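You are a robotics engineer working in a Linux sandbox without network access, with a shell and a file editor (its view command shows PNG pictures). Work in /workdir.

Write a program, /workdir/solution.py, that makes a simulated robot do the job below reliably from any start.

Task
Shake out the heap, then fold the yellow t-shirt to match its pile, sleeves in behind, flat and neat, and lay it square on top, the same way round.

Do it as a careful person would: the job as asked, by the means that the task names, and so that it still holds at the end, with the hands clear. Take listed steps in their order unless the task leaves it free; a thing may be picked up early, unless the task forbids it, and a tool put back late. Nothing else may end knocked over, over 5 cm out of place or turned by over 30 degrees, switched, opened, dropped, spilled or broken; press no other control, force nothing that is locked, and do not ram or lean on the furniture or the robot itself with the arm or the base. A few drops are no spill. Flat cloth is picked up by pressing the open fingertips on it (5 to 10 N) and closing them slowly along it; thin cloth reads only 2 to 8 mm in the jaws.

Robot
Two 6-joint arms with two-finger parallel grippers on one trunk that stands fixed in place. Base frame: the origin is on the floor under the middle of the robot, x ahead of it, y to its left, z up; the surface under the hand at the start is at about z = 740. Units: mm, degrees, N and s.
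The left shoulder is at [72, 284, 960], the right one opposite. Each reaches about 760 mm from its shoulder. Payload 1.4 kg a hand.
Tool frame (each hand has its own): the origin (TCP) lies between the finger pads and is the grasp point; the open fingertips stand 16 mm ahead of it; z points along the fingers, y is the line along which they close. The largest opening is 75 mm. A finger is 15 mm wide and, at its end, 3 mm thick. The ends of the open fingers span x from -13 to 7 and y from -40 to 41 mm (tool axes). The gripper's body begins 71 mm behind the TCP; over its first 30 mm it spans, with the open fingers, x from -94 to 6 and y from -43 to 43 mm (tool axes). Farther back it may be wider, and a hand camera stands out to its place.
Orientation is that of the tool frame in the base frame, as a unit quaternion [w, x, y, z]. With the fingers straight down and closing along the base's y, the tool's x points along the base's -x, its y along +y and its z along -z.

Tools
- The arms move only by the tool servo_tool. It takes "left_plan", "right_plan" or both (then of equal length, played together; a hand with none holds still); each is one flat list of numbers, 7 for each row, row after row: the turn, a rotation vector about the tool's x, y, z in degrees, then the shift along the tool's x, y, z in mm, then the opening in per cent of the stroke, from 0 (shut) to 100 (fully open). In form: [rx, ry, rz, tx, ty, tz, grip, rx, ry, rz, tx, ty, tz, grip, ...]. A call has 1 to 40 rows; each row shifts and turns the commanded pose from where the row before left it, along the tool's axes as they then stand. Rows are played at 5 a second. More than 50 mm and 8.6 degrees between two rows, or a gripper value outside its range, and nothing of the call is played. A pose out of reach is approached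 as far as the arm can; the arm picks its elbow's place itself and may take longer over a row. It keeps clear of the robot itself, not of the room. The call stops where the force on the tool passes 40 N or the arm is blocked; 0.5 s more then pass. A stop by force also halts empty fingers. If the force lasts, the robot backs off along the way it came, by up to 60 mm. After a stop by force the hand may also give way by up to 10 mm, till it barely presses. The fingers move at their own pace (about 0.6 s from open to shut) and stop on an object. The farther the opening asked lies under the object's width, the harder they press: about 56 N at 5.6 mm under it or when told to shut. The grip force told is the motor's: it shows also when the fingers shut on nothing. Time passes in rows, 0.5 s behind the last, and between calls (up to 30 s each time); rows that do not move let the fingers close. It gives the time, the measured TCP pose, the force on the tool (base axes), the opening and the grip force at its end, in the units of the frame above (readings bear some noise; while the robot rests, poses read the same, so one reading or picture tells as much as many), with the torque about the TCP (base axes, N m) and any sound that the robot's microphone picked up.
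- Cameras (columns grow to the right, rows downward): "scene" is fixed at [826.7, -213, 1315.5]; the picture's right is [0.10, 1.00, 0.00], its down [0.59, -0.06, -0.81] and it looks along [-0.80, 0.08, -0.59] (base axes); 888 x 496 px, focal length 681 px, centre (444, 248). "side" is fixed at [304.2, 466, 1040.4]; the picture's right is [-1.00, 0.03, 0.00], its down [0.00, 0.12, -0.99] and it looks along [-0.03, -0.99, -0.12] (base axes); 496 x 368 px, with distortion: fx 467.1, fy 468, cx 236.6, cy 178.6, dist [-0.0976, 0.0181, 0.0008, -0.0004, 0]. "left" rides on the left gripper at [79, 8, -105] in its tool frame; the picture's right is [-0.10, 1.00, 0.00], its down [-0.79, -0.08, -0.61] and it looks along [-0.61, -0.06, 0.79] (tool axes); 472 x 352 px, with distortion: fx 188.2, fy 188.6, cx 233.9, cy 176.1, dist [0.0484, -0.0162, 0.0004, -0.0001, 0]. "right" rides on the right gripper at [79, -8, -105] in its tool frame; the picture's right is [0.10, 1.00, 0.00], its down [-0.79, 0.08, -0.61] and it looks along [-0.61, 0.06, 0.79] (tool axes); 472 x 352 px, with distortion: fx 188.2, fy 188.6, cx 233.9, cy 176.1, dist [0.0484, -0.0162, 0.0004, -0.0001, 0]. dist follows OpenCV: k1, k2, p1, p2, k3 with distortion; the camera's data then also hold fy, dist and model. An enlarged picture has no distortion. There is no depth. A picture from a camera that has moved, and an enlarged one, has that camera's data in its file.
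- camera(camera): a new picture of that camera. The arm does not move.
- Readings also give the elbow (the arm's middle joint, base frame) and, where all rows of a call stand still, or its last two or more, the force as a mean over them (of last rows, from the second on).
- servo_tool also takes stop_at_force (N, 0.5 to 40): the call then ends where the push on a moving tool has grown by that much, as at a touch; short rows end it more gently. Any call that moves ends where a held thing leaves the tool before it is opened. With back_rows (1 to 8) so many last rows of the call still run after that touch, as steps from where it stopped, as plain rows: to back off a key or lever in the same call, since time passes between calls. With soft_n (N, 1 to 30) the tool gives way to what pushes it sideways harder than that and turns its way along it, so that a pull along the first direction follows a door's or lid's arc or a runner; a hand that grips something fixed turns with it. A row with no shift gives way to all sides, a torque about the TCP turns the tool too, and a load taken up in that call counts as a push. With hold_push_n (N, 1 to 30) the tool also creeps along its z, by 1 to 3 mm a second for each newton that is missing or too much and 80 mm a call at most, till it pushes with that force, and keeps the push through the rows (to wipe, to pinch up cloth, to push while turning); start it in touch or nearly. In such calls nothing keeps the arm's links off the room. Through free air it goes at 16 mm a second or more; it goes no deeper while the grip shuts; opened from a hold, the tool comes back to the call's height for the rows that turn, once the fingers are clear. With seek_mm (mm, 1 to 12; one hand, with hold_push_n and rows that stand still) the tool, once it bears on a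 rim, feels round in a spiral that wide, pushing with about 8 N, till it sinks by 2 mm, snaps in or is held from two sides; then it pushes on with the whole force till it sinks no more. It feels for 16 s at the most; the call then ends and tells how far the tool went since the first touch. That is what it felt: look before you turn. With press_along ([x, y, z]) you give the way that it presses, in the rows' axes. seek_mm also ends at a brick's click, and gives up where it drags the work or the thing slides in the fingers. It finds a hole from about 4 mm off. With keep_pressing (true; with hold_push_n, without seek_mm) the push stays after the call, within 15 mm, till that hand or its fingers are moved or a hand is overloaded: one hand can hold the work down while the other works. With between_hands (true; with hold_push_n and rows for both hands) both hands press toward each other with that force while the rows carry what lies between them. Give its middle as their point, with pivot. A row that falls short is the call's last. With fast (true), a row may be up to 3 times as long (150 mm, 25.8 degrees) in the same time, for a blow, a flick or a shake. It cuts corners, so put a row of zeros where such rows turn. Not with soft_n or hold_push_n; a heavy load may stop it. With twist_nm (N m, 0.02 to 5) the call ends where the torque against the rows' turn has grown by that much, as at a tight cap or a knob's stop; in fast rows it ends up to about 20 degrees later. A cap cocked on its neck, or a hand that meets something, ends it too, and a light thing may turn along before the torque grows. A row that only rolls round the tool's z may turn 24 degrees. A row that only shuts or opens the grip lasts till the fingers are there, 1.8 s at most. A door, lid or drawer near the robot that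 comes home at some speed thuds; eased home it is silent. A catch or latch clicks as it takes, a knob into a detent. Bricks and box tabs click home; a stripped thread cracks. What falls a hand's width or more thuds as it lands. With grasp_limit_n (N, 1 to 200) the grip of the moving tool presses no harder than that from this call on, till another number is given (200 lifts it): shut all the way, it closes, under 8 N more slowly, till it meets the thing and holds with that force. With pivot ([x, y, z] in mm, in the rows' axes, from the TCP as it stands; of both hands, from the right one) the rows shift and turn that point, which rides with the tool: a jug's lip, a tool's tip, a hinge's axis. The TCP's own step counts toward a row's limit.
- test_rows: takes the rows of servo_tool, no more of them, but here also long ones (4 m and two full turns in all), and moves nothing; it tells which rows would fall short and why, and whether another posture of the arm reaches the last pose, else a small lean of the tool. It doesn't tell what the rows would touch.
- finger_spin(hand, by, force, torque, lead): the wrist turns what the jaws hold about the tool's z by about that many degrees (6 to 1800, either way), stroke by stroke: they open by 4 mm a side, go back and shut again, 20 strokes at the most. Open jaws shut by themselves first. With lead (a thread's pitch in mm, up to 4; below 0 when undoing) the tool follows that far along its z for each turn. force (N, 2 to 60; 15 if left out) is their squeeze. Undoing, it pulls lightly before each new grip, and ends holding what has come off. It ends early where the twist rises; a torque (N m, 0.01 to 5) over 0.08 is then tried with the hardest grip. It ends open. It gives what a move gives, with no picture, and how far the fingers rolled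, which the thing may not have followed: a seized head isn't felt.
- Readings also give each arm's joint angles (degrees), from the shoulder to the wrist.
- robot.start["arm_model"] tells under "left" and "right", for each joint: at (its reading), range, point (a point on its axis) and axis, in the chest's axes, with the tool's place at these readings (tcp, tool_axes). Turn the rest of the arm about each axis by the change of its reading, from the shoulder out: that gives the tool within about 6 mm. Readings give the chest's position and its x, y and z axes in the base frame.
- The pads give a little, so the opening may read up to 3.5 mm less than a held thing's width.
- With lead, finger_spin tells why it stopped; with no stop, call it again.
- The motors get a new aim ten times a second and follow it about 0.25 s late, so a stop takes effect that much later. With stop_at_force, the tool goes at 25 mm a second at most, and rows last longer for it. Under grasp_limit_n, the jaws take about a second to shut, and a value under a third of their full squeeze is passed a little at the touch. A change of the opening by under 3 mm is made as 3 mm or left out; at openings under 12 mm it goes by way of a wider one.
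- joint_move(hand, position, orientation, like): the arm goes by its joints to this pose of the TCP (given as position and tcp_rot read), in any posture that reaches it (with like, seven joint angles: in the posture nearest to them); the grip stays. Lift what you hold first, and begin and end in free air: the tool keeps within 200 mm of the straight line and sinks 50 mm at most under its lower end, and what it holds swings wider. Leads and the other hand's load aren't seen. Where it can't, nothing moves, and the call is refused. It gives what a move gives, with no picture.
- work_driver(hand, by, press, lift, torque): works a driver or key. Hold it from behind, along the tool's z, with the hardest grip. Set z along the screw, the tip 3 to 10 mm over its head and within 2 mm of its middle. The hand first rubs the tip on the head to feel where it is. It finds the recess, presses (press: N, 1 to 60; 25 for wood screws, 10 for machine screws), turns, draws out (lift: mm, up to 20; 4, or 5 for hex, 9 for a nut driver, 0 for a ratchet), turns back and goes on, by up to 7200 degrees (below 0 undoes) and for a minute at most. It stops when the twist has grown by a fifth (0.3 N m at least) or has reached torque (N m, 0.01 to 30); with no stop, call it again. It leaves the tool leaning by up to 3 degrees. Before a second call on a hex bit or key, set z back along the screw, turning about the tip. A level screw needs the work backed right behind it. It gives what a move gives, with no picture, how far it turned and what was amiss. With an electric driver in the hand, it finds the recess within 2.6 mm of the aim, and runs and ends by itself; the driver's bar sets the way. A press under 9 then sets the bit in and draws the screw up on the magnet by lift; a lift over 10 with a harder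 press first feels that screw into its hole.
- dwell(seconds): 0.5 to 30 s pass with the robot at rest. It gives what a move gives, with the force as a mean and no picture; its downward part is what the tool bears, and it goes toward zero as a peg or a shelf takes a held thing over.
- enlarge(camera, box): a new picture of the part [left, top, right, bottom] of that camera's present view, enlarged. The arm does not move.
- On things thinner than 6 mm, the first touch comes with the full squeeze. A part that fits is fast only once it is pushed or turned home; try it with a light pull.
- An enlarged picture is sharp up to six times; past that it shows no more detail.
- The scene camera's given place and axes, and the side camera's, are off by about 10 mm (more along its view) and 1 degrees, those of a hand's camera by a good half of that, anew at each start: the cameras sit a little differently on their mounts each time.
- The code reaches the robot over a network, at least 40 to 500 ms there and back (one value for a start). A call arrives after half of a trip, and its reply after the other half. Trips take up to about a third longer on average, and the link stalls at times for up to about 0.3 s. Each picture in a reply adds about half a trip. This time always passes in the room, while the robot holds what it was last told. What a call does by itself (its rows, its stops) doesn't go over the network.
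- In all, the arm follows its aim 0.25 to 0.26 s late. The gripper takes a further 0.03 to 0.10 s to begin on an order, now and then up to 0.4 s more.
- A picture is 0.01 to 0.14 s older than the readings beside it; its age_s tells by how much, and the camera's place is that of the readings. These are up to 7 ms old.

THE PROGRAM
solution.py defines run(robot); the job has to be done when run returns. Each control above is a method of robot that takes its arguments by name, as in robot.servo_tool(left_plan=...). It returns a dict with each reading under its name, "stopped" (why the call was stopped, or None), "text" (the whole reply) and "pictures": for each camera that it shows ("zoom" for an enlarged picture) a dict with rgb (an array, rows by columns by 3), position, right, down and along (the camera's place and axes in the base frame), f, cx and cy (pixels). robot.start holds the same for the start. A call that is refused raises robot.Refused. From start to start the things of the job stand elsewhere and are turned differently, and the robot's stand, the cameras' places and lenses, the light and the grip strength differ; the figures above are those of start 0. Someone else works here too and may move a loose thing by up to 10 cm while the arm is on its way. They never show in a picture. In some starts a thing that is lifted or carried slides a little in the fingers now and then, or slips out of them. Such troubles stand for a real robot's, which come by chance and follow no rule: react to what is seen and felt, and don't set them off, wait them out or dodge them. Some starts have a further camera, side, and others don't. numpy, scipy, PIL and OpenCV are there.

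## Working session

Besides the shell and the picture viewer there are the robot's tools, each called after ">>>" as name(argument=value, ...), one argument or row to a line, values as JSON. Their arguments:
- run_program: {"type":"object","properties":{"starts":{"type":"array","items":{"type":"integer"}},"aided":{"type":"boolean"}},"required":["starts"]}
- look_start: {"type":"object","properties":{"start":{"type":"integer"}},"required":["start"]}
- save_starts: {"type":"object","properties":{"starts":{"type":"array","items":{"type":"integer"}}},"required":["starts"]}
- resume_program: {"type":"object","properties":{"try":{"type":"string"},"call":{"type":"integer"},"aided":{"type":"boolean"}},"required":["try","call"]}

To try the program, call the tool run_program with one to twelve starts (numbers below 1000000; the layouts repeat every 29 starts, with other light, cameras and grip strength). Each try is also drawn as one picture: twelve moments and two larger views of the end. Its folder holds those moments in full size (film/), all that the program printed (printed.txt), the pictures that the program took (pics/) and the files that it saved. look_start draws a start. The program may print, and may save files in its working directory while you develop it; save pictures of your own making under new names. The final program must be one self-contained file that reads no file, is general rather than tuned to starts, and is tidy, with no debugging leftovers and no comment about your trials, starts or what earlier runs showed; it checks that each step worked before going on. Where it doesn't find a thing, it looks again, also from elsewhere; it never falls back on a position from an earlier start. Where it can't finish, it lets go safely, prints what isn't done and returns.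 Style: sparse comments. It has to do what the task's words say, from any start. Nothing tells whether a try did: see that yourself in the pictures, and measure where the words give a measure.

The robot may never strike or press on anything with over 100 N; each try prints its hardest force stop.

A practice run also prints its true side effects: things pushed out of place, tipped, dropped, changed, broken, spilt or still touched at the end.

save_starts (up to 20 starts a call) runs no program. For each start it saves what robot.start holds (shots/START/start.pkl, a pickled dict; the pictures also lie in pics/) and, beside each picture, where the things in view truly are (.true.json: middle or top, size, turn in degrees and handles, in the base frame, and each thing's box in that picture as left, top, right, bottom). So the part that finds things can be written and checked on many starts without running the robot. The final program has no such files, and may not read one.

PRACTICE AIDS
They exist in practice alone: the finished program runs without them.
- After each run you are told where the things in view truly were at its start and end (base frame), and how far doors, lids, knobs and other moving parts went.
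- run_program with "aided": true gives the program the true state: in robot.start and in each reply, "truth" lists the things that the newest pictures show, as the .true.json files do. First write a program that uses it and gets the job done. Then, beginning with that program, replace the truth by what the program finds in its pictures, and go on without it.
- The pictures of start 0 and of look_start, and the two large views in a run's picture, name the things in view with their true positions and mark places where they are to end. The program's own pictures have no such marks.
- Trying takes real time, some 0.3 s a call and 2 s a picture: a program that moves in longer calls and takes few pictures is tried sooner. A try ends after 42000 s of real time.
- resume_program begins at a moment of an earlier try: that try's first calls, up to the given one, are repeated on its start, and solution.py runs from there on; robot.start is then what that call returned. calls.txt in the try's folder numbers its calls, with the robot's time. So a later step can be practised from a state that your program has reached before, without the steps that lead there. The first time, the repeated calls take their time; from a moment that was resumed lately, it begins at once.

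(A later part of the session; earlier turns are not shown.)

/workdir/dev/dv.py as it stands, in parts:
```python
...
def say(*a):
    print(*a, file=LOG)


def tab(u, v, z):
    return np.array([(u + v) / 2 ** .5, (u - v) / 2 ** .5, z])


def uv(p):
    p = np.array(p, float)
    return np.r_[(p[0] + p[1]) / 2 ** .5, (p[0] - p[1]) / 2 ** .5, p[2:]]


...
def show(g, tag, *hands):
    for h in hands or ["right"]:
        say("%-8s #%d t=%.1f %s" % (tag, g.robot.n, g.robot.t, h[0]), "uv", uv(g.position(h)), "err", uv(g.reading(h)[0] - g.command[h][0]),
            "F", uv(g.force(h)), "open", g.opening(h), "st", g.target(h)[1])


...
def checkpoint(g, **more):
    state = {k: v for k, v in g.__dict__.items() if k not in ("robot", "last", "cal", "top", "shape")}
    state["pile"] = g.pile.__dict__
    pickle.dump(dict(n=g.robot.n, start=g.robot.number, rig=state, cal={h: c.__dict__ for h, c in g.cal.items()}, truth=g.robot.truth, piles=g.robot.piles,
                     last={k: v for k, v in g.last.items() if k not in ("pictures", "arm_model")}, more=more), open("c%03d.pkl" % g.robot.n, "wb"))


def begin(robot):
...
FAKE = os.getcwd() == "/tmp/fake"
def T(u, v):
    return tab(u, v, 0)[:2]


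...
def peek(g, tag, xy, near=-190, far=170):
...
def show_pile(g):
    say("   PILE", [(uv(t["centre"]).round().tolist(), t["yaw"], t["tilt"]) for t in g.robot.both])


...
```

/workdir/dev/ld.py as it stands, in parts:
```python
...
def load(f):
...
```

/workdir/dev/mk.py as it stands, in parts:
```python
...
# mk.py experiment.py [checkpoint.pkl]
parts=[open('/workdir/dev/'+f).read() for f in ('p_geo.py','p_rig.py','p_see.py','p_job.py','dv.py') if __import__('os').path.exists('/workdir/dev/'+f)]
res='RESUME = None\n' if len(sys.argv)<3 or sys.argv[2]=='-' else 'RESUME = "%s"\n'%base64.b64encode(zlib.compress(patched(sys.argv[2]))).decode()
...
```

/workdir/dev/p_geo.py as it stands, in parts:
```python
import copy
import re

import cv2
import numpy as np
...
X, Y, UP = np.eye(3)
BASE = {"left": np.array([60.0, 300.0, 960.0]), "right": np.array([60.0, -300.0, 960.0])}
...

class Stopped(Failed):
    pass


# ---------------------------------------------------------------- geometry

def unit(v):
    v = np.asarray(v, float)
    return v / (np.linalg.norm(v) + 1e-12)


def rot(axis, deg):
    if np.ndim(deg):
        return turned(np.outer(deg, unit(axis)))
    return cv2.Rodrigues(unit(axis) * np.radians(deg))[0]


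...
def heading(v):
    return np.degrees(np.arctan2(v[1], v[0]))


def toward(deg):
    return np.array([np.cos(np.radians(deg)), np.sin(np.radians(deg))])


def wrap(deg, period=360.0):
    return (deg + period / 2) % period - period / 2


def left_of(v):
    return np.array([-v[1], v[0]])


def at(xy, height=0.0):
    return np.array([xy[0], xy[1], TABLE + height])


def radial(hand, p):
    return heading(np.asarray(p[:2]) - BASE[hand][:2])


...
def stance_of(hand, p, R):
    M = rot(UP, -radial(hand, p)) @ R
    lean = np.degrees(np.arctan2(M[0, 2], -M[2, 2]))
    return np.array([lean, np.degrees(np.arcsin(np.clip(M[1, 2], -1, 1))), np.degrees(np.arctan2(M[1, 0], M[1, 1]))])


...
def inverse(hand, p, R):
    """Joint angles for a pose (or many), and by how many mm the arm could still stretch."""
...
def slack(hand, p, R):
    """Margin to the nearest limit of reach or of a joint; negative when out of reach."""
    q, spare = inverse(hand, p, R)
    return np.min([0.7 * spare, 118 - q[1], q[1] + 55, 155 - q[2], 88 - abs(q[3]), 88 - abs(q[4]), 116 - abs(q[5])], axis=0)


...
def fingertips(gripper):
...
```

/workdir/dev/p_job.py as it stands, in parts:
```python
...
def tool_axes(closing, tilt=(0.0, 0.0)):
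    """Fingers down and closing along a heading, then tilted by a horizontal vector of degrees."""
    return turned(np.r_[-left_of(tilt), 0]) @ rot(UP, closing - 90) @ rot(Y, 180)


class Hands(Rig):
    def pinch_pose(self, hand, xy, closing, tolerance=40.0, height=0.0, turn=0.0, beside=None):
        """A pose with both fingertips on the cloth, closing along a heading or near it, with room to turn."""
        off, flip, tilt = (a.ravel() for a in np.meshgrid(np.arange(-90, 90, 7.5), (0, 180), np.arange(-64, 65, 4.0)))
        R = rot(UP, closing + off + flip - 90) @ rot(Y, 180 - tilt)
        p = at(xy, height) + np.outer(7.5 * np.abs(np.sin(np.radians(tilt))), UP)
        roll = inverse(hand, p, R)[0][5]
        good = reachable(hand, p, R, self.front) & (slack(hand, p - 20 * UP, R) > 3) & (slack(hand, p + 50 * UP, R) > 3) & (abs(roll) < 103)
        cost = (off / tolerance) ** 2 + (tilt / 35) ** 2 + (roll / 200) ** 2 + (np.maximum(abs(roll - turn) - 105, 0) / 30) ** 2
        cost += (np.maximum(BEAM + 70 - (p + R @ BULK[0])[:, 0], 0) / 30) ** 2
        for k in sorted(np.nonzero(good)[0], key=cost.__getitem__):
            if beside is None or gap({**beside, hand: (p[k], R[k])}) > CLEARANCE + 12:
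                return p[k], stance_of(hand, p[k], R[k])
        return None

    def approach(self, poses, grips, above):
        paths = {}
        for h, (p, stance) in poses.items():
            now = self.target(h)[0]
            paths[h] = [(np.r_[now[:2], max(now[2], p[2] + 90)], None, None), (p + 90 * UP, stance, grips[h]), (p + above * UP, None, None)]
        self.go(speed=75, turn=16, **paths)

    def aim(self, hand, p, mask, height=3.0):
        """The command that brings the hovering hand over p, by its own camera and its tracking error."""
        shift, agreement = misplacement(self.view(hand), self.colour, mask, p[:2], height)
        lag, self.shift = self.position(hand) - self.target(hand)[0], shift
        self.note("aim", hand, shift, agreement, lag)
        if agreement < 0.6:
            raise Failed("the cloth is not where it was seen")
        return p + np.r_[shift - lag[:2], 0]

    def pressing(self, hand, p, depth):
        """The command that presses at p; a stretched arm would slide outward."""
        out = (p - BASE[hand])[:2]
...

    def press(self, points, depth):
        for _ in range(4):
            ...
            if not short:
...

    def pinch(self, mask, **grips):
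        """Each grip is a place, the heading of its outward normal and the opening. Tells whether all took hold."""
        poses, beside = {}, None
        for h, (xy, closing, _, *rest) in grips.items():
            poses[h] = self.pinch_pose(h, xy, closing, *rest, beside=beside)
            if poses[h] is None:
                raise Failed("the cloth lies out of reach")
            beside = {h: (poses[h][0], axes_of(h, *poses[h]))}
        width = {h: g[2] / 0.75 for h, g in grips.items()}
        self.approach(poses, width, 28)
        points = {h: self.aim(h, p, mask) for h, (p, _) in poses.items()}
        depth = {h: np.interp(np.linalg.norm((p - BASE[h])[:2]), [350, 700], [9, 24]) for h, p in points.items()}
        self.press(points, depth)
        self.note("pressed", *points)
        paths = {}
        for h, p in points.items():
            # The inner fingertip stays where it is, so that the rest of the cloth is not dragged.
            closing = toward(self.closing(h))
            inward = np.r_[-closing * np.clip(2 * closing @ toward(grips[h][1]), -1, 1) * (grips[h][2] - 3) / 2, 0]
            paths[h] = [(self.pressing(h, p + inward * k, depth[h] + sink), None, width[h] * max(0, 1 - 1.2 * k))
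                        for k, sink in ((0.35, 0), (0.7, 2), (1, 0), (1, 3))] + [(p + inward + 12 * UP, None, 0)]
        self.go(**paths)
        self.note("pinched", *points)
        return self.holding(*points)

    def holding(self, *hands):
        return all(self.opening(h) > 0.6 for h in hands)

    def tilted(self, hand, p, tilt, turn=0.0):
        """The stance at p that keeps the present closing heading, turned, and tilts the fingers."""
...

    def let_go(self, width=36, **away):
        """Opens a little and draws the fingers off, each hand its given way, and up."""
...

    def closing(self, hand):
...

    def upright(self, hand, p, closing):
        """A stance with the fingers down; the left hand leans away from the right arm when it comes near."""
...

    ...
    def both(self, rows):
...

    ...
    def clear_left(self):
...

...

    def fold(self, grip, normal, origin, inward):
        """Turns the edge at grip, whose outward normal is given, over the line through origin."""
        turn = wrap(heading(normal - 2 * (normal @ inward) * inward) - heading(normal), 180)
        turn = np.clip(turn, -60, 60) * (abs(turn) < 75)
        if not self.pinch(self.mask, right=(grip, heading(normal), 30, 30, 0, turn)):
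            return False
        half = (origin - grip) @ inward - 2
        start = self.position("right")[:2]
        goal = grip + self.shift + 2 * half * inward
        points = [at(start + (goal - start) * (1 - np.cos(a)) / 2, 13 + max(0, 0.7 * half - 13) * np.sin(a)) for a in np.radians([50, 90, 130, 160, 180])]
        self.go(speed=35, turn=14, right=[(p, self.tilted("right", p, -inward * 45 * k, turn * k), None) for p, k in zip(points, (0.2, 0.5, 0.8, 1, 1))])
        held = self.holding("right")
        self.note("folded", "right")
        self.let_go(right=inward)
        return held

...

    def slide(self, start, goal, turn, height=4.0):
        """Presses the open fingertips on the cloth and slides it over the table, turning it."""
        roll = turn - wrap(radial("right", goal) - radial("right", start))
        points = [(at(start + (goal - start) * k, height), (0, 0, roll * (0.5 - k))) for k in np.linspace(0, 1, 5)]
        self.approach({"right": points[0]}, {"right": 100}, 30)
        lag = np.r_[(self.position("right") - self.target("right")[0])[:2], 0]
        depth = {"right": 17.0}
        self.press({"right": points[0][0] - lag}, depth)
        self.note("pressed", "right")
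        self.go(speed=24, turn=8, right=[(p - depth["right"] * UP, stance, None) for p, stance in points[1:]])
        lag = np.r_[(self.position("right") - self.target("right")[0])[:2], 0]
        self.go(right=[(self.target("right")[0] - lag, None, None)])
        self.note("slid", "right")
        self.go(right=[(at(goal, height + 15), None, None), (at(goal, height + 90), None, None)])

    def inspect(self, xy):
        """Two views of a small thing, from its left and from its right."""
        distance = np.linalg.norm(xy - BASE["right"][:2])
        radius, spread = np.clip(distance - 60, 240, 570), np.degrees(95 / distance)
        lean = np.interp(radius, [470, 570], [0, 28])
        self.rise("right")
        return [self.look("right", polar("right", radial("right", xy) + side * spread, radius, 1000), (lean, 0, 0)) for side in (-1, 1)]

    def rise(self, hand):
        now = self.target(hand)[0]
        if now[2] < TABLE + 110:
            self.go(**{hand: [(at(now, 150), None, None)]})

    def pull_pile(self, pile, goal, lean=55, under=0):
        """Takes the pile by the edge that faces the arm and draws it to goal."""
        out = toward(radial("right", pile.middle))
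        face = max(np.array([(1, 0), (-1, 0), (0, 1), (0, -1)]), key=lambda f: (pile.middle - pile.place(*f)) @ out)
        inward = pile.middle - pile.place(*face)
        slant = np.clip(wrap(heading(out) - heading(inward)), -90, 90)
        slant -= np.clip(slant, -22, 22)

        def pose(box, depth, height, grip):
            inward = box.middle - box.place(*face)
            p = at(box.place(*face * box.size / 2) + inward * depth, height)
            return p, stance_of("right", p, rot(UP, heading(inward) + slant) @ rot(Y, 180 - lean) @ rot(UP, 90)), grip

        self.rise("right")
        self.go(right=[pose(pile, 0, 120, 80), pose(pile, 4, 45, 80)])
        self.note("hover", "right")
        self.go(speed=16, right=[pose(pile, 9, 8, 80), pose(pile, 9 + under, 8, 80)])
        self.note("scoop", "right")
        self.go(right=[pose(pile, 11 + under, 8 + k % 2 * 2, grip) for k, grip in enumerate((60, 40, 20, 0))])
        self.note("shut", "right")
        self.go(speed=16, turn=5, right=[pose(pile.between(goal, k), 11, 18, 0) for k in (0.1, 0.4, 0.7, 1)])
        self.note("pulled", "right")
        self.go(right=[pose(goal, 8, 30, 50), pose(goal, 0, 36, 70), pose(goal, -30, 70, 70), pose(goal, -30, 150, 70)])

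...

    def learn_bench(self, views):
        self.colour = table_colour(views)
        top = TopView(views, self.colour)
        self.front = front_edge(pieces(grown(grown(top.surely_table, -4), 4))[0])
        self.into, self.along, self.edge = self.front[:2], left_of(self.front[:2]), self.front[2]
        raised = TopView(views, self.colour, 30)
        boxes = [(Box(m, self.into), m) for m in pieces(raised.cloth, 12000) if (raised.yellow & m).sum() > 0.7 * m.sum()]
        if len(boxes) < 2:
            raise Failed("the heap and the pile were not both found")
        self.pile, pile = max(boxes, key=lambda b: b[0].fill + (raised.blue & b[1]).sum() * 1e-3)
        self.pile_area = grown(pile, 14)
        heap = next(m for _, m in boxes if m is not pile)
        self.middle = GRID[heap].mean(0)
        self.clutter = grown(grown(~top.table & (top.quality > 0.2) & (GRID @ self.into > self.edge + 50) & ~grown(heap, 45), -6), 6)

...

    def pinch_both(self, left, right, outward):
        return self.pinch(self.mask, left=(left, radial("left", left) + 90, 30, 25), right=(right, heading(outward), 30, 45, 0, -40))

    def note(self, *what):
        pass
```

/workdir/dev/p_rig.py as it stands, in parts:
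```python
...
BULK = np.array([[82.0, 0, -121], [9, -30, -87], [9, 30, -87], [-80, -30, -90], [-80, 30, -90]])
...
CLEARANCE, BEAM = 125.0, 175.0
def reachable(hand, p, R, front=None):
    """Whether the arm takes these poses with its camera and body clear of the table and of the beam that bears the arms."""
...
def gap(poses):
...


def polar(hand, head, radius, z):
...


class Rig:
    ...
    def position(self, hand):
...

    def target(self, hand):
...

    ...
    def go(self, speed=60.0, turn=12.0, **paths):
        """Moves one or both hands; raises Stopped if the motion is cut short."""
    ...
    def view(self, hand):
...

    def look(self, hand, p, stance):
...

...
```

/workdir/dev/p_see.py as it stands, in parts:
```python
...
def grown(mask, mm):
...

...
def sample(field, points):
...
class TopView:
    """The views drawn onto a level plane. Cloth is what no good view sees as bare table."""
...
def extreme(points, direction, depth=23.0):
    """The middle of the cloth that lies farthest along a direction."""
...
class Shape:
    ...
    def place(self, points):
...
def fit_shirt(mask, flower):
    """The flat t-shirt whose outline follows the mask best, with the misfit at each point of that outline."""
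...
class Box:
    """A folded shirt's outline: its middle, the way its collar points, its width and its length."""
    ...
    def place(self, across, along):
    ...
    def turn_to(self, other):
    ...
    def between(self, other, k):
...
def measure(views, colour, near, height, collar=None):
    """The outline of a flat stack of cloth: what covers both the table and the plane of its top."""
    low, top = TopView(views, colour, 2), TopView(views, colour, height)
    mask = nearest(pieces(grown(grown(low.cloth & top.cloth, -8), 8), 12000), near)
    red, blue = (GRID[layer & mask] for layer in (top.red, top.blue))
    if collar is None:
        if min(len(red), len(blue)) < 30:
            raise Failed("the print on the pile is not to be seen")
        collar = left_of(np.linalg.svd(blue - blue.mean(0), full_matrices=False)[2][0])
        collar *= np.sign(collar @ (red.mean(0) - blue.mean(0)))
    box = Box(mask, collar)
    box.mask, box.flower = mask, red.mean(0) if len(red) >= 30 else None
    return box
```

View /workdir/v/a.jpg

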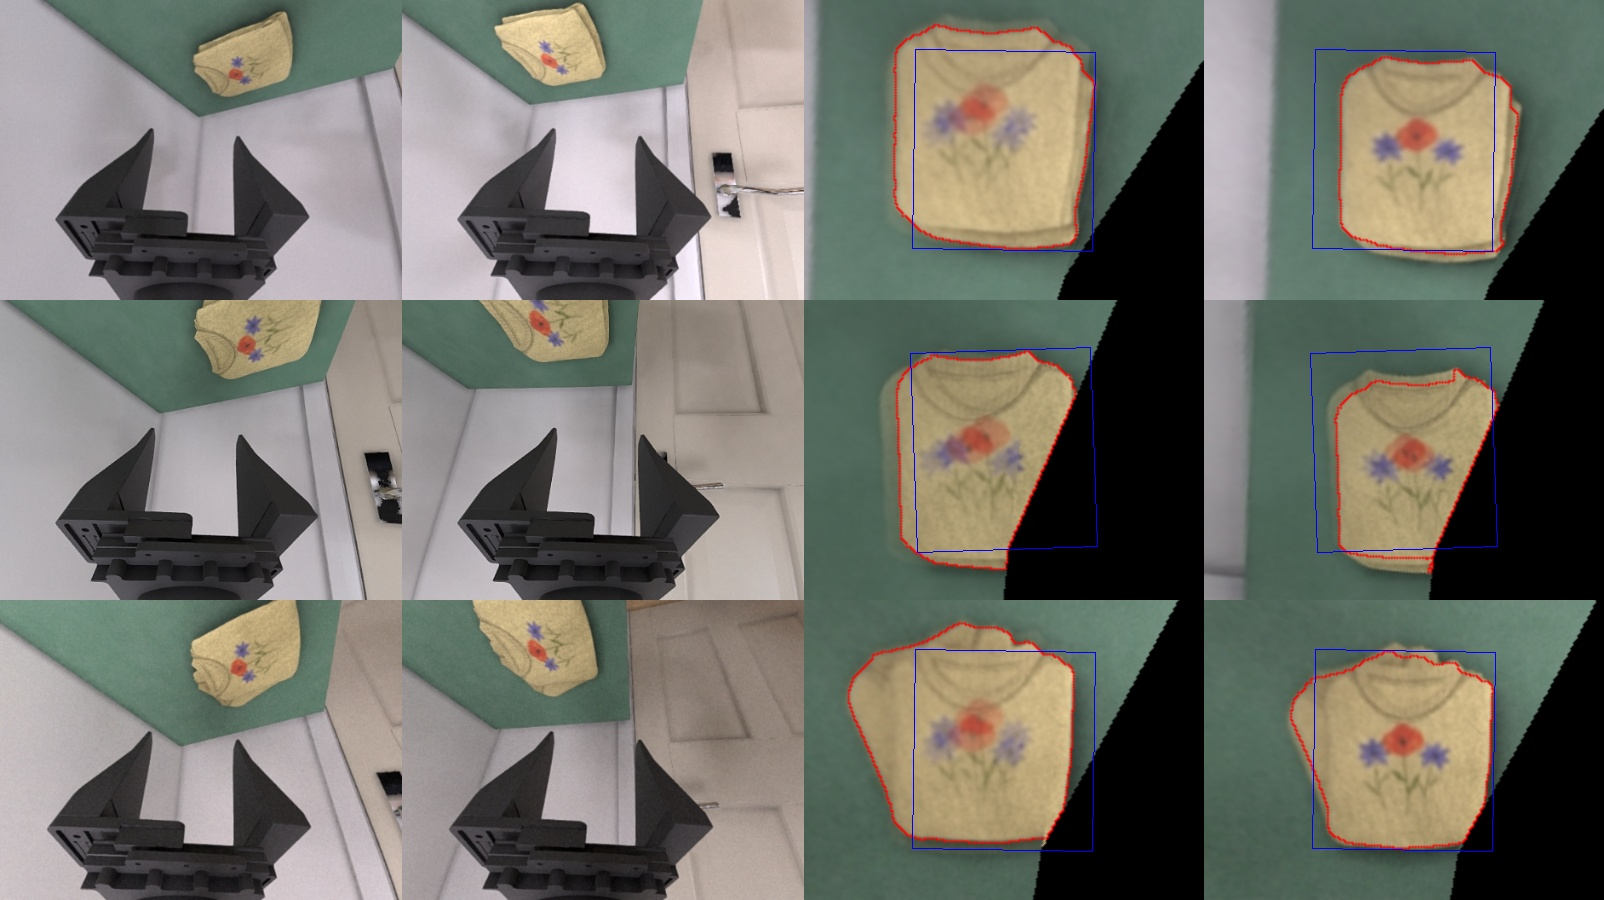

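```bash
cd /workdir/dev; ls ../runs/031_start12/film ../runs/031_start5/film ../runs/031_start0/film | tr '\n' ' '; grep -n "" ../runs/031_start12/calls.txt | sed -n '48,53p'; python3 - <<'E'
import json,glob
for f in sorted(glob.glob('/workdir/shots/0/pics/*.json'))[:1]: print(f)
import pickle
d=pickle.load(open('/workdir/runs/031_start12/v047_home.pkl','rb'))
print(d['truth'].keys()); print(d['pile'])
E
```

```text
../runs/031_start0/film: 00_0s.png 01_5s.png 02_11s.png 03_23s.png 04_31s.png 05_37s.png 06_44s.png 07_64s.png 08_70s.png 09_82s.png 10_88s.png 11_92s.png  ../runs/031_start12/film: 00_0s.png 01_6s.png 02_13s.png 03_27s.png 04_32s.png 05_38s.png 06_43s.png 07_48s.png 08_70s.png 09_82s.png 10_88s.png 11_93s.png  ../runs/031_start5/film: 00_0s.png 01_7s.png 02_13s.png 03_26s.png 04_32s.png 05_37s.png 06_44s.png 07_68s.png 08_73s.png 09_85s.png 10_91s.png 11_95s.png 48:48 75.7 s servo_tool
49:49 77.3 s servo_tool
50:50 78.9 s servo_tool
51:51 81.9 s servo_tool
52:52 83.8 s servo_tool
53:53 86.4 s servo_tool
/workdir/shots/0/pics/000_left.json
dict_keys(['yellow t-shirt', 'steel pot', 'wooden caddy', 'door', 'door lever', 'brass sieve', 'splash ring', 'washer lid', 'folded yellow t-shirt'])
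{'name': 'folded yellow t-shirt', 'centre': [681.0, -39.0, 770.0], 'size': [180.0, 199.0, 20.0], 'yaw': -133.0, 'tilt': 0, 'foot_top_z': [760.0, 781.0]}
```

View /workdir/runs/031_start12/film.png

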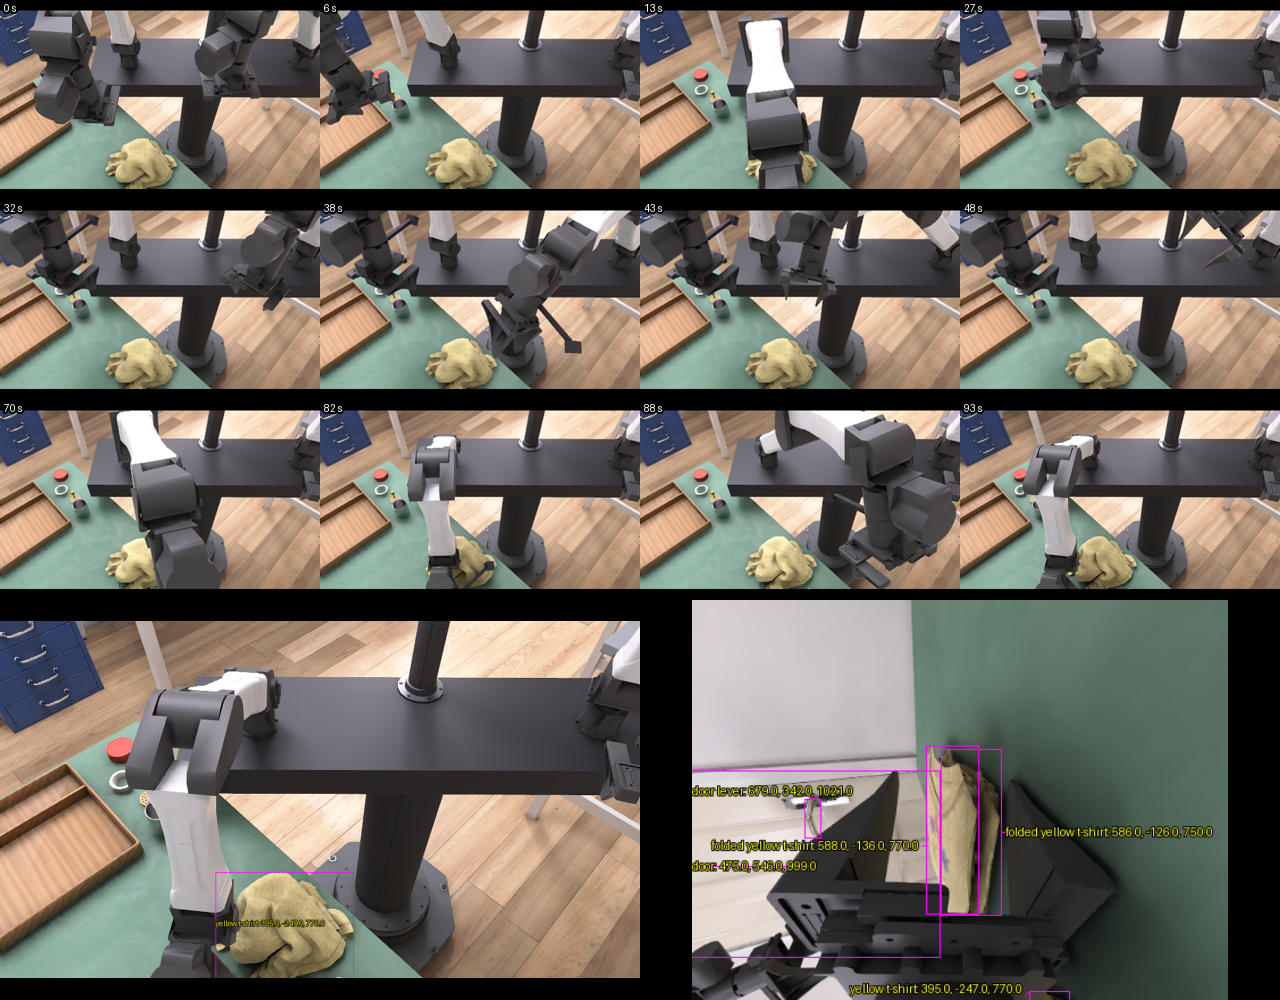

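```bash
cd /workdir/dev; cat > e32.py <<'E'


def run(robot):
    g, _ = begin(robot)
    g.go(right=[(tab(280, 540, 950), (15, 0, 0), 100)])

    def now():
        g.view("right")
        show_pile(g)
        c = np.array(g.robot.piles["centre"][:2] if not FAKE else T(471, 641)) + T(-12, -4)
        return c, toward(radial("right", c))

    for name, back, lean, roll, grip, depth in (("a", 35, 65, 90, 0, 25), ("b", 35, 50, 90, 0, 25), ("c", 40, 45, 0, 0, 25), ("d", 30, 45, 0, 0, 55),
                                                ("e", 20, 40, 0, 100, 55), ("g", 10, 40, 90, 0, 50)):
        c, out = now()
        p = at(c - out * back, 41)
        g.go(right=[(p + 60 * UP, (lean, 0, roll), grip), (p + 12 * UP, None, None)])
        g.go(speed=18, right=[(g.pressing("right", p, depth), None, None)])
        show(g, name + " press")
        g.go(speed=14, right=[(g.pressing("right", p - np.r_[out * 40, 0], depth), None, None)])
        show(g, name + " slid")
        q = g.position("right")
        g.go(speed=30, right=[(q + 15 * UP, None, None), (q + 70 * UP, None, None)])
    now()
    checkpoint(g)
E
python3 mk.py e32.py ../runs/031_start0/c043.pkl && python3 fake.py 0 && tail -3 /tmp/fake/log.txt
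```

```text
start 0 time 81.10000000000007
g press  #72 t=78.7 r uv [428. 615. 734.] err [-1. -4.  3.] F [0. 0. 0.] open 3 st [50. -0. 90.]
g slid   #73 t=79.9 r uv [395. 595. 734.] err [-1. -4.  3.] F [0. 0. 0.] open 3 st [50. -0. 90.]
   PILE [([476.0, 634.0, 750.0], -138.0, 0)]
```

>>> resume_program(
  try="031_start0",
  call=43,
  aided=true,
)

```text
start 0: the program ran to its end; ended at 86 s after 32 calls; force stops 0; side effects: none; picture: runs/032_start0/film.png
truly, at the start (base frame, mm): yellow t-shirt middle [401.0, -243.0, 773.0], its own corners (two of the hem, then the upper outer ends) [[326.0, -189.0, 750.0], [365.0, -263.0, 741.0], [410.0, -346.0, 745.0], [432.0, -153.0, 741.0]], the middle of its top edge [488.0, -274.0, 745.0], 21% lying open; steel pot middle [198.0, -467.0, 768.0], turned 135.0 degrees; brass sieve middle [136.0, -508.0, 764.0], turned 135.0 degrees; splash ring middle [98.0, -567.0, 747.0], turned 135.0 degrees; washer lid middle [19.0, -589.0, 750.0], turned 135.0 degrees; wooden caddy middle [251.0, -675.0, 756.0], turned -135.0 degrees
truly, at the end (base frame, mm): yellow t-shirt middle [401.0, -243.0, 773.0], its own corners (two of the hem, then the upper outer ends) [[326.0, -189.0, 750.0], [365.0, -263.0, 741.0], [410.0, -346.0, 745.0], [432.0, -153.0, 741.0]], the middle of its top edge [488.0, -274.0, 745.0], 21% lying open; folded yellow t-shirt middle [745.0, -127.0, 770.0], turned -136.0 degrees; folded yellow t-shirt middle [741.0, -120.0, 750.0], turned -139.0 degrees; door middle [475.0, 546.0, 999.0], turned to 0.0 degrees (shut 0.0, open 100.0)
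truly, parts that move: door turns from 0 (shut) to 100 (open) degrees: 0 at the start, 0 to 0 on the way, 0 at the end; door lever turns from 0 (shut) to 40 (open) degrees: -0 at the start, -0 to -0 on the way, -0 at the end
```

```bash
cd /workdir/dev; cut -c1-150 ../runs/032_start0/log.txt
```

```text
   PILE [([471.0, 641.0, 770.0], -136.0, 0), ([476.0, 634.0, 750.0], -138.0, 0)]
a press  #47 t=52.1 r uv [425. 618. 779.] err [ 6.  5. 23.] F [-1. -1.  2.] open 0.0 st [65.  0. 90.]
a slid   #48 t=53.4 r uv [396. 599. 777.] err [ 8.  6. 22.] F [2. 2. 0.] open 0.0 st [65.  0. 90.]
   PILE [([445.0, 624.0, 770.0], -135.0, 0), ([449.0, 619.0, 750.0], -138.0, 0)]
b press  #52 t=57.6 r uv [401. 602. 779.] err [ 7.  5. 23.] F [ 0. -0.  2.] open 0.0 st [50. -0. 90.]
b slid   #53 t=58.8 r uv [373. 584. 777.] err [11.  6. 22.] F [2. 1. 2.] open 0.0 st [50. -0. 90.]
   PILE [([421.0, 607.0, 770.0], -135.0, 0), ([426.0, 601.0, 750.0], -138.0, 0)]
c press  #57 t=64.2 r uv [378. 587. 783.] err [11.  9. 29.] F [-0.  0.  2.] open 0.0 st [45. -0. -0.]
c slid   #58 t=65.5 r uv [353. 573. 782.] err [17. 13. 28.] F [2. 2. 3.] open 0.0 st [45. -0. -0.]
   PILE [([421.0, 608.0, 770.0], -135.0, 0), ([426.0, 602.0, 750.0], -138.0, 0)]
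d press  #62 t=69.7 r uv [396. 598. 780.] err [28. 19. 57.] F [0. 1. 4.] open 0.0 st [45. -0. -0.]
d slid   #63 t=71.0 r uv [372. 583. 779.] err [33. 22. 56.] F [2. 1. 5.] open 0.0 st [45. -0. -0.]
   PILE [([425.0, 610.0, 770.0], -135.0, 0), ([429.0, 603.0, 750.0], -138.0, 0)]
e press  #67 t=75.4 r uv [414. 604. 782.] err [35. 19. 60.] F [3. 1. 5.] open 75.0 st [41. -0. -0.]
e slid   #68 t=76.7 r uv [385. 585. 779.] err [36. 18. 57.] F [2. 1. 6.] open 75.0 st [41. -0. -0.]
   PILE [([430.0, 612.0, 770.0], -135.0, 0), ([433.0, 605.0, 750.0], -138.0, 0)]
g press  #72 t=82.6 r uv [417. 607. 776.] err [24. 14. 47.] F [0. 0. 5.] open 0.0 st [40. -0. 90.]
g slid   #73 t=83.8 r uv [388. 590. 774.] err [26. 15. 45.] F [2. 1. 4.] open 0.0 st [40. -0. 90.]
   PILE [([437.0, 617.0, 770.0], -136.0, 0), ([439.0, 609.0, 750.0], -139.0, 0)]
```

```bash
cd /workdir/dev; python3 - <<'E'
s=open('p_job.py').read()
def cut(s,a,b,new):
    i=s.index(a); j=s.index(b,i+1); return s[:i]+new+s[j:]
s=cut(s,'    def pinch_pose(self','    def approach(self','''    def pinch_axes(self, hand, grip, beside):
        """Tool axes with both fingertips level, closing along the grip's normal or near it, with room to turn."""
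        off, flip, tilt = (a.ravel() for a in np.meshgrid(np.arange(-90, 90, 7.5), (0, 180), np.arange(-64, 65, 4.0)))
        R = rot(UP, heading(grip.normal) + off + flip - 90) @ rot(Y, 180 - tilt)
        p = at(grip.xy) + np.outer(7.5 * np.abs(np.sin(np.radians(tilt))), UP)
        roll = inverse(hand, p, R)[0][5]
        good = reachable(hand, p, R, self.front) & (slack(hand, p - 20 * UP, R) > 3) & (slack(hand, p + 50 * UP, R) > 3) & (abs(roll) < 103)
        cost = (off / grip.tolerance) ** 2 + (tilt / 35) ** 2 + (roll / 200) ** 2 + (np.maximum(abs(roll - grip.turn) - 105, 0) / 30) ** 2
        cost += (np.maximum(BEAM + 70 - (p + R @ BULK[0])[:, 0], 0) / 30) ** 2
        for k in sorted(np.nonzero(good)[0], key=cost.__getitem__):
            if not beside or gap({**beside, hand: (p[k], R[k])}) > CLEARANCE + 12:
                return p[k], R[k]
        raise OutOfReach("the cloth lies out of reach")

    def bite(self, p, R, normal, layered):
        """The pose, the opening and the shift to where the fingertips meet. One of them stays, so that no cloth is dragged."""
        way = R[:2, 1] * np.sign(R[:2, 1] @ normal + 1e-6)
        if not layered:
            return p, R, 30.0, -way * 13 * min(1.0, 2 * way @ normal)
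        steps = np.arange(0, 56, 2.0)
        rims = [steps[np.r_[sample(grown(self.mask, 4), p[:2] + side * np.outer(steps[:-1], way)) < 0.5, True].argmax()] for side in (1, -1)]
        if sum(rims) <= 60:
            return p + np.r_[way * (rims[0] - rims[1]) / 2, 0], R, sum(rims) + 10, np.zeros(2)
        way, outer, inner = way * np.sign(rims[1] - rims[0] + 1), min(*rims, 32) + 6, 10
        return p + np.r_[way * (outer - inner) / 2, 3], rot(np.r_[left_of(way), 0], 11) @ R, outer + inner, -way * (outer + inner - 5) / 2

''')
s=cut(s,'    def pinch(self','    def holding(self','''    def pinch(self, layered=False, **grips):
        """Takes the cloth, with the outer fingertip beyond its edge if layered. Tells whether all hands took hold."""
        poses, width, meet = {}, {}, {}
        for h, grip in grips.items():
            p, R, opening, meet[h] = self.bite(*self.pinch_axes(h, grip, poses), unit(grip.normal), layered)
            poses[h], width[h] = (p, R), opening / 0.75
            self.note("bite", h, p, opening, meet[h])
        self.approach({h: (p, stance_of(h, p, R)) for h, (p, R) in poses.items()}, width, 34 if layered else 28)
        points = {h: self.aim(h, p, 8 if layered else 3) for h, (p, _) in poses.items()}
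        depth = {h: np.interp(np.linalg.norm((p - BASE[h])[:2]), [350, 700], [9, 24]) + 3 * layered for h, p in points.items()}
        self.press(points, depth)
        self.note("pressed", *points)
        steps = ((0.35, 0), (0.7, 2), (1, 0), (1, 3))
        self.go(**{h: [(self.pressing(h, p + np.r_[meet[h], 0] * k, depth[h] + sink), None, width[h] * max(0, 1 - 1.2 * k)) for k, sink in steps]
                   + [(p + np.r_[meet[h], 12], None, 0)] for h, p in points.items()})
        self.note("pinched", *points)
        return self.holding(*points)

''')
s=s.replace("def aim(self, hand, p, mask, height=3.0):","def aim(self, hand, p, height):").replace("self.colour, mask, p[:2], height)","self.colour, self.mask, p[:2], height)")
s=s.replace('''        lag, self.shift = self.position(hand) - self.target(hand)[0], shift
''','''        lag, self.shift[hand] = self.position(hand) - self.target(hand)[0], shift
''')
s=s.replace('''class Hands(Rig):
''','''Grip = namedtuple("Grip", "xy normal tolerance turn", defaults=(30.0, 0.0))


class Hands(Rig):
    shift = {}

''')
s=cut(s,'    def fold(self','    def slide(self','''    def fold(self, xy, normal, origin, inward):
        """Turns the edge at xy, whose outward normal is given, over the line through origin."""
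        turn = wrap(heading(normal - 2 * (normal @ inward) * inward) - heading(normal), 180)
        turn = np.clip(turn, -60, 60) * (abs(turn) < 75)
        if not self.pinch(right=Grip(xy, normal, 30, turn)):
            return False
        start = self.position("right")[:2]
        half = (origin + self.shift["right"] - start) @ inward - 3
        points = [at(start + inward * half * (1 - np.cos(a)), 13 + max(0, 0.62 * half - 10) * np.sin(a)) for a in np.radians([50, 90, 130, 160, 180])]
        self.go(speed=35, turn=14, right=[(p, self.tilted("right", p, -inward * 40 * k, turn * k), None) for p, k in zip(points, (0.2, 0.5, 0.8, 1, 1))])
        held = self.holding("right")
        self.note("folded", "right")
        self.let_go(right=inward)
        return held

    def fold_side(self, shape, sign):
        local = shape.local(self.cloth) * [sign, 1]
        for zone, corner, normal in ((local[:, 1] > 300, (0.75, 0.66), (1, 0.1)), (local[:, 1] < 215, (0.85, 0.53), (0.85, 0.53))):
            corner, normal = np.array([corner, normal]) * [sign, 1] @ [shape.across, shape.down]
            part = self.cloth[zone & (local[:, 0] > 95)]
            if len(part) > 50:
                xy = extreme(part, corner, 26)
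                self.note("fold", xy, shape.local(xy))
                self.fold(xy, unit(normal), shape.place((sign * 87, 0)), -sign * shape.across)

    def fold_in_half(self, strip):
        """Turns the collar end of the strip over onto its hem end."""
        down, far = -strip.collar, strip.across * np.sign(strip.across @ self.into)
        out = {"left": -far, "right": far}
        if not self.pinch(True, **{h: Grip(extreme(self.cloth, out[h] - down, 26), 0.3 * out[h] - down) for h in BASE}):
            return False
        first = {h: self.position(h)[:2] for h in BASE}
        tips = {h: [extreme(self.cloth, out[h] + side * down, 26) + self.shift[h] for side in (-1, 1)] for h in BASE}
        aside = np.mean([(hem - shoulder) @ far for shoulder, hem in tips.values()])
        way = {h: down * ((shoulder + hem - 2 * first[h]) @ down + 4) + far * aside + out[h] * 3 for h, (shoulder, hem) in tips.items()}
        rows = []
        for a in np.radians([35, 65, 95, 125, 150, 168, 180]):
            points = {h: at(first[h] + way[h] * (1 - np.cos(a)) / 2, 18 + (0.37 * way[h] @ down - 18) * np.sin(a)) for h in BASE}
            rows.append({h: (p, self.upright(h, p, self.closing(h)), None) for h, p in points.items()})
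        self.go(speed=36, **self.both(rows))
        self.note("halved", *BASE)
        held = self.holding(*BASE)
        self.let_go(**{h: unit(down + 0.6 * out[h]) for h in BASE})
        self.clear_left()
        return held

    def lift_onto(self, pack, pile, level):
        """Draws the folded shirt up onto the pile beside it by the two corners of its nearer side."""
        ahead, out = pack.across, {"left": -pack.collar, "right": pack.collar}
        if not self.pinch(True, **{h: Grip(extreme(self.cloth, out[h] + ahead, 27), ahead + 0.3 * out[h]) for h in BASE}):
            return False
        local = {h: np.array([pack.across, pack.collar]) @ (self.position(h)[:2] - self.shift[h] - pack.middle) + [0, side]
                 for h, side in zip(BASE, (-2, 2))}
        rows = []
        for k, height in ((0.06, level * 0.8), (0.2, level + 24), (0.55, level + 20), (0.9, level + 14), (1, level + 6)):
            points = {h: at(pack.between(pile, k).place(*local[h]) + self.shift[h], height) for h in BASE}
            rows.append({h: (p, self.upright(h, p, self.closing(h) + k * pack.turn_to(pile)), None) for h, p in points.items()})
        self.go(speed=20, **self.both(rows))
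        self.note("drawn", *BASE)
        held = self.holding(*BASE)
        self.let_go(**{h: unit(pile.across + 0.6 * out[h]) for h in BASE})
        self.clear_left()
        return held

''')
s=cut(s,'    def inspect(self','    def rise(self','''    def inspect(self, xy):
        """Two views of a small thing, from its left and from its right."""
        distance = np.linalg.norm(xy - BASE["right"][:2])
        radius, spread = np.clip(distance - 70, 240, 510), np.degrees(85 / distance)
        lean = np.interp(distance, [580, 760], [0, 22])
        self.rise("right")
        return [self.look("right", polar("right", radial("right", xy) + side * spread, radius, 1000), (lean, 0, 0)) for side in (-1, 1)]

''')
s=cut(s,'    def pull_pile(self','    def learn_bench','''    def draw_pile(self, pile, goal):
        """Draws the pile by the side of one fingertip, set down where the pile will swing round to goal as it trails."""
        lever, turn = 50.0, pile.turn_to(goal)
        bearings = np.arange(0, 360, 3.0)
        starts, ends = pile.middle + lever * toward(bearings).T, goal.middle + lever * toward(bearings + turn).T
        before = np.radians(wrap(bearings - heading((ends - starts).T)))
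        after = 2 * np.arctan(np.tan(before / 2) * np.exp(-np.linalg.norm(ends - starts, axis=1) * lever / (72 ** 2 + lever ** 2)))
        cost = abs(np.degrees(after - before) - turn) + 4 * abs(before) + np.maximum(np.linalg.norm(starts - BASE["right"][:2], axis=1) - 722, 0)
        start, end = at(starts[cost.argmin()], self.level), at(ends[cost.argmin()], self.level)
        self.rise("right")
        self.go(right=[(start + 80 * UP, (58, 0, 90), 0), (start + 16 * UP, None, None)])
        depth = {"right": 20.0}
        self.press({"right": start}, depth)
        self.note("on pile", "right")
        self.go(speed=16, right=[(self.pressing("right", end + np.r_[unit((end - start)[:2]) * 5, 0], depth["right"]), None, None)])
        self.note("drawn", "right")
        self.go(right=[(end + 12 * UP, None, None), (end + 110 * UP, (30, 0, 45), 100)])

    def push_pile(self, pile, goal):
        """Pushes the pile to goal along the table, its corner between the open fingertips."""
        way = goal.middle - pile.middle
        corner = min(np.array([(1, 1), (1, -1), (-1, 1), (-1, -1)]), key=lambda c: pile.place(*c) @ toward(radial("right", pile.middle)))

        def pose(box, short, height):
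            diagonal = heading(box.middle - box.place(*corner))
            skew = wrap(radial("right", box.middle) - diagonal)
            skew = np.clip(skew - np.clip(skew, -18, 18), -25, 25)
            p = at(box.place(*corner * box.size / 2) + 32 * toward(diagonal - skew) - short * toward(diagonal), height)
            lean = np.interp(np.linalg.norm((p - BASE["right"])[:2]), [450, 680], [30, 50])
            return p, stance_of("right", p, tool_axes(diagonal + skew + 90, toward(diagonal + skew) * lean)), 100

        self.rise("right")
        self.go(right=[pose(pile, 50, 120), pose(pile, 34, 30)])
        self.go(speed=16, right=[pose(pile, 32, 0)])
        self.note("behind", "right")
        self.go(speed=14, turn=5, right=[pose(pile, 0, 2)] + [pose(pile.between(goal, k), -4, 2) for k in (0.33, 0.67, 1)])
        self.note("pushed", "right")
        self.go(right=[pose(goal, 35, 14), pose(goal, 70, 60), pose(goal, 90, 150)])

''')
s=cut(s,'    def pinch_both(self','    def note(self','''    def pinch_both(self, left, right, outward):
        return self.pinch(left=Grip(left, toward(radial("left", left) + 90), 25), right=Grip(right, outward, 45, -40))

''')
s=s.replace('''        self.pile_area = grown(pile, 14)
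''','''        self.level = 41.0
''')
open('p_job.py','w').write(s)
s=open('p_geo.py').read()
s=s.replace("import re\n","import re\nfrom collections import namedtuple\n").replace('''class Stopped(Failed):
    pass
''','''class Stopped(Failed):
    pass


class OutOfReach(Failed):
    pass
''')
open('p_geo.py','w').write(s)
s=open('p_see.py').read()
s=s.replace("low, top = TopView(views, colour, 2), TopView(views, colour, height)","low, top = TopView(views, colour, 0.2 * height), TopView(views, colour, 0.8 * height)")
open('p_see.py','w').write(s)
E
cat > e33.py <<'E'


def run(robot):
    g, _ = begin(robot)
    peek(g, "flat", g.middle)
    shape = fit_shirt(g.mask, None)
    far = np.sign(shape.across @ g.into)
    g.fold_side(shape, far)
    g.fold_side(shape, -far)
    peek(g, "strip", g.middle, -170, 120)
    strip = Box(g.mask, -shape.down)
    say(uv(strip.middle), strip.size, heading(strip.collar))
    g.fold_in_half(strip)
    peek(g, "half", strip.middle - 100 * strip.collar, -100, 100)
E
python3 mk.py e33.py ../runs/024_start3/c095.pkl && python3 fake.py 3 && cat /tmp/fake/log.txt
```

```text
start 3 time 173.49999999999991
== flat #101 t=118 top 760.0 open 0.98
    fold [ 393.9 -524.1] [131.1 373.4]
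    bite right [ 393.9 -524.1  740. ] 30.0 [-6.3 11.4]
    aim right [0. 0.] 1.0 [ 4.7 -1.7  4.4]
pressed  #104 t=120.9 r uv [-91.7 649.7 742.7] err [ 2.5  5.  13.6] F [0.  0.  7.4] open 30.0 st [  0.1  -0.  -62.9]
pinched  #105 t=122.5 r uv [-88.4 637.  756.2] err [2.3 4.7 4.1] F [0. 0. 0.] open 3 st [  0.1  -0.  -62.9]
folded   #106 t=124.1 r uv [-75.9 585.7 756.8] err [2.4 4.8 3.7] F [0. 0. 0.] open 3 st [ 37.1 -16.3 -76. ]
    fold [ 622.  -439.5] [191.5 137.6]
    bite right [ 622.  -439.5  743.1] 30.0 [-0.6 13. ]
    aim right [0. 0.] 1.0 [ 4.6 -1.6  7.4]
pressed  #110 t=128.9 r uv [127.5 747.8 745.5] err [ 2.6  5.  20.9] F [ 0.   0.  14.2] open 30.0 st [ 23.1   6.7 -15.4]
pinched  #111 t=130.5 r uv [138.  741.3 762.4] err [2.3 4.7 7.2] F [0. 0. 0.] open 3 st [ 23.2   6.7 -15.4]
folded   #112 t=132.7 r uv [172.7 567.5 758.8] err [2.4 4.7 5.7] F [0. 0. 0.] open 3 st [ 23.9 -33.1 -68.5]
    fold [ 252.5 -304.5] [-130.   364.5]
    bite right [ 252.5 -304.5  743.1] 30.0 [ 8.4 -9.9]
    aim right [0. 0.] 1.0 [ 4.7 -1.7  2.2]
pressed  #117 t=138.1 r uv [-36.3 394.4 737.5] err [ 2.5  5.  11.3] F [0.  0.  7.6] open 30.0 st [-18.3 -15.7 -39.2]
pinched  #118 t=139.7 r uv [-37.6 407.1 757.2] err [2.3 4.7 2.1] F [0. 0. 0.] open 3 st [-18.3 -15.7 -39.2]
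folded   #119 t=141.5 r uv [-44.8 464.7 755.7] err [2.2 4.6 2.7] F [0. 0. 0.] open 3 st [-32.3  25.  -48.2]
    fold [ 403.1 -151.9] [-169.6  153.8]
    bite right [ 403.1 -151.9  740. ] 30.0 [11.9 -5.1]
    aim right [0. 0.] 1.0 [ 4.7 -1.7  4.1]
pressed  #123 t=146.1 r uv [178.1 392.9 742.1] err [ 2.5  4.9 11.8] F [0. 0. 6.] open 30.0 st [  0.1  -0.  -43.3]
pinched  #124 t=147.7 r uv [182.7 404.8 756.1] err [2.3 4.7 4. ] F [0. 0. 0.] open 3 st [  0.1  -0.  -43.3]
folded   #125 t=149.9 r uv [160.7 544.1 758.4] err [2.3 4.6 5.3] F [0. 0. 0.] open 3 st [-8.2 33.5 -8.8]
== strip #131 t=155 top 760.0 open 0.98
[ 96.2 552.7] [203.4 380.6] 37.18470764160156
    bite left [ 564.7 -164.2  748.6] 34.0 [ -8.5 -11.7]
    bite right [ 645.6 -274.   747.8] 36.0 [-14.1   6.4]
    aim left [0. 0.] 1.0 [ 5.4 -3.4 -5.1]
    aim right [0. 0.] 1.0 [ 4.5 -1.6  7.5]
pressed  #135 t=159.3 l uv [282.7 503.5 750. ] err [ 1.5  6.  27.5] F [ 0.   0.  37.5] open 34.0 st [ 48.9  -2.4 -12.5]
pressed  #135 t=159.3 r uv [259.5 647.6 743.3] err [ 2.6  5.  17.2] F [ 0.   0.  15.4] open 36.0 st [ 27.2  39.7 -54.5]
pinched  #136 t=160.9 l uv [268.9 517.7 755.5] err [ 1.5  6.2 -5.1] F [0. 0. 0.] open 3 st [ 48.9  -2.4 -12.5]
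pinched  #136 t=160.9 r uv [257.6 636.1 767. ] err [2.3 4.6 7.1] F [0. 0. 0.] open 3 st [ 27.2  39.7 -54.6]
halved   #137 t=165.1 l uv [-54.1 467.8 756.3] err [ 1.4  6.8 -4.9] F [0.  0.  1.7] open 3 st [ 61.5 -25.  -30. ]
halved   #137 t=165.1 r uv [-92.5 597.5 761.8] err [2.3 4.7 3.6] F [0. 0. 0.] open 3 st [   0.    -0.  -100.5]
== half #144 t=173 top 760.0 open 0.98
```

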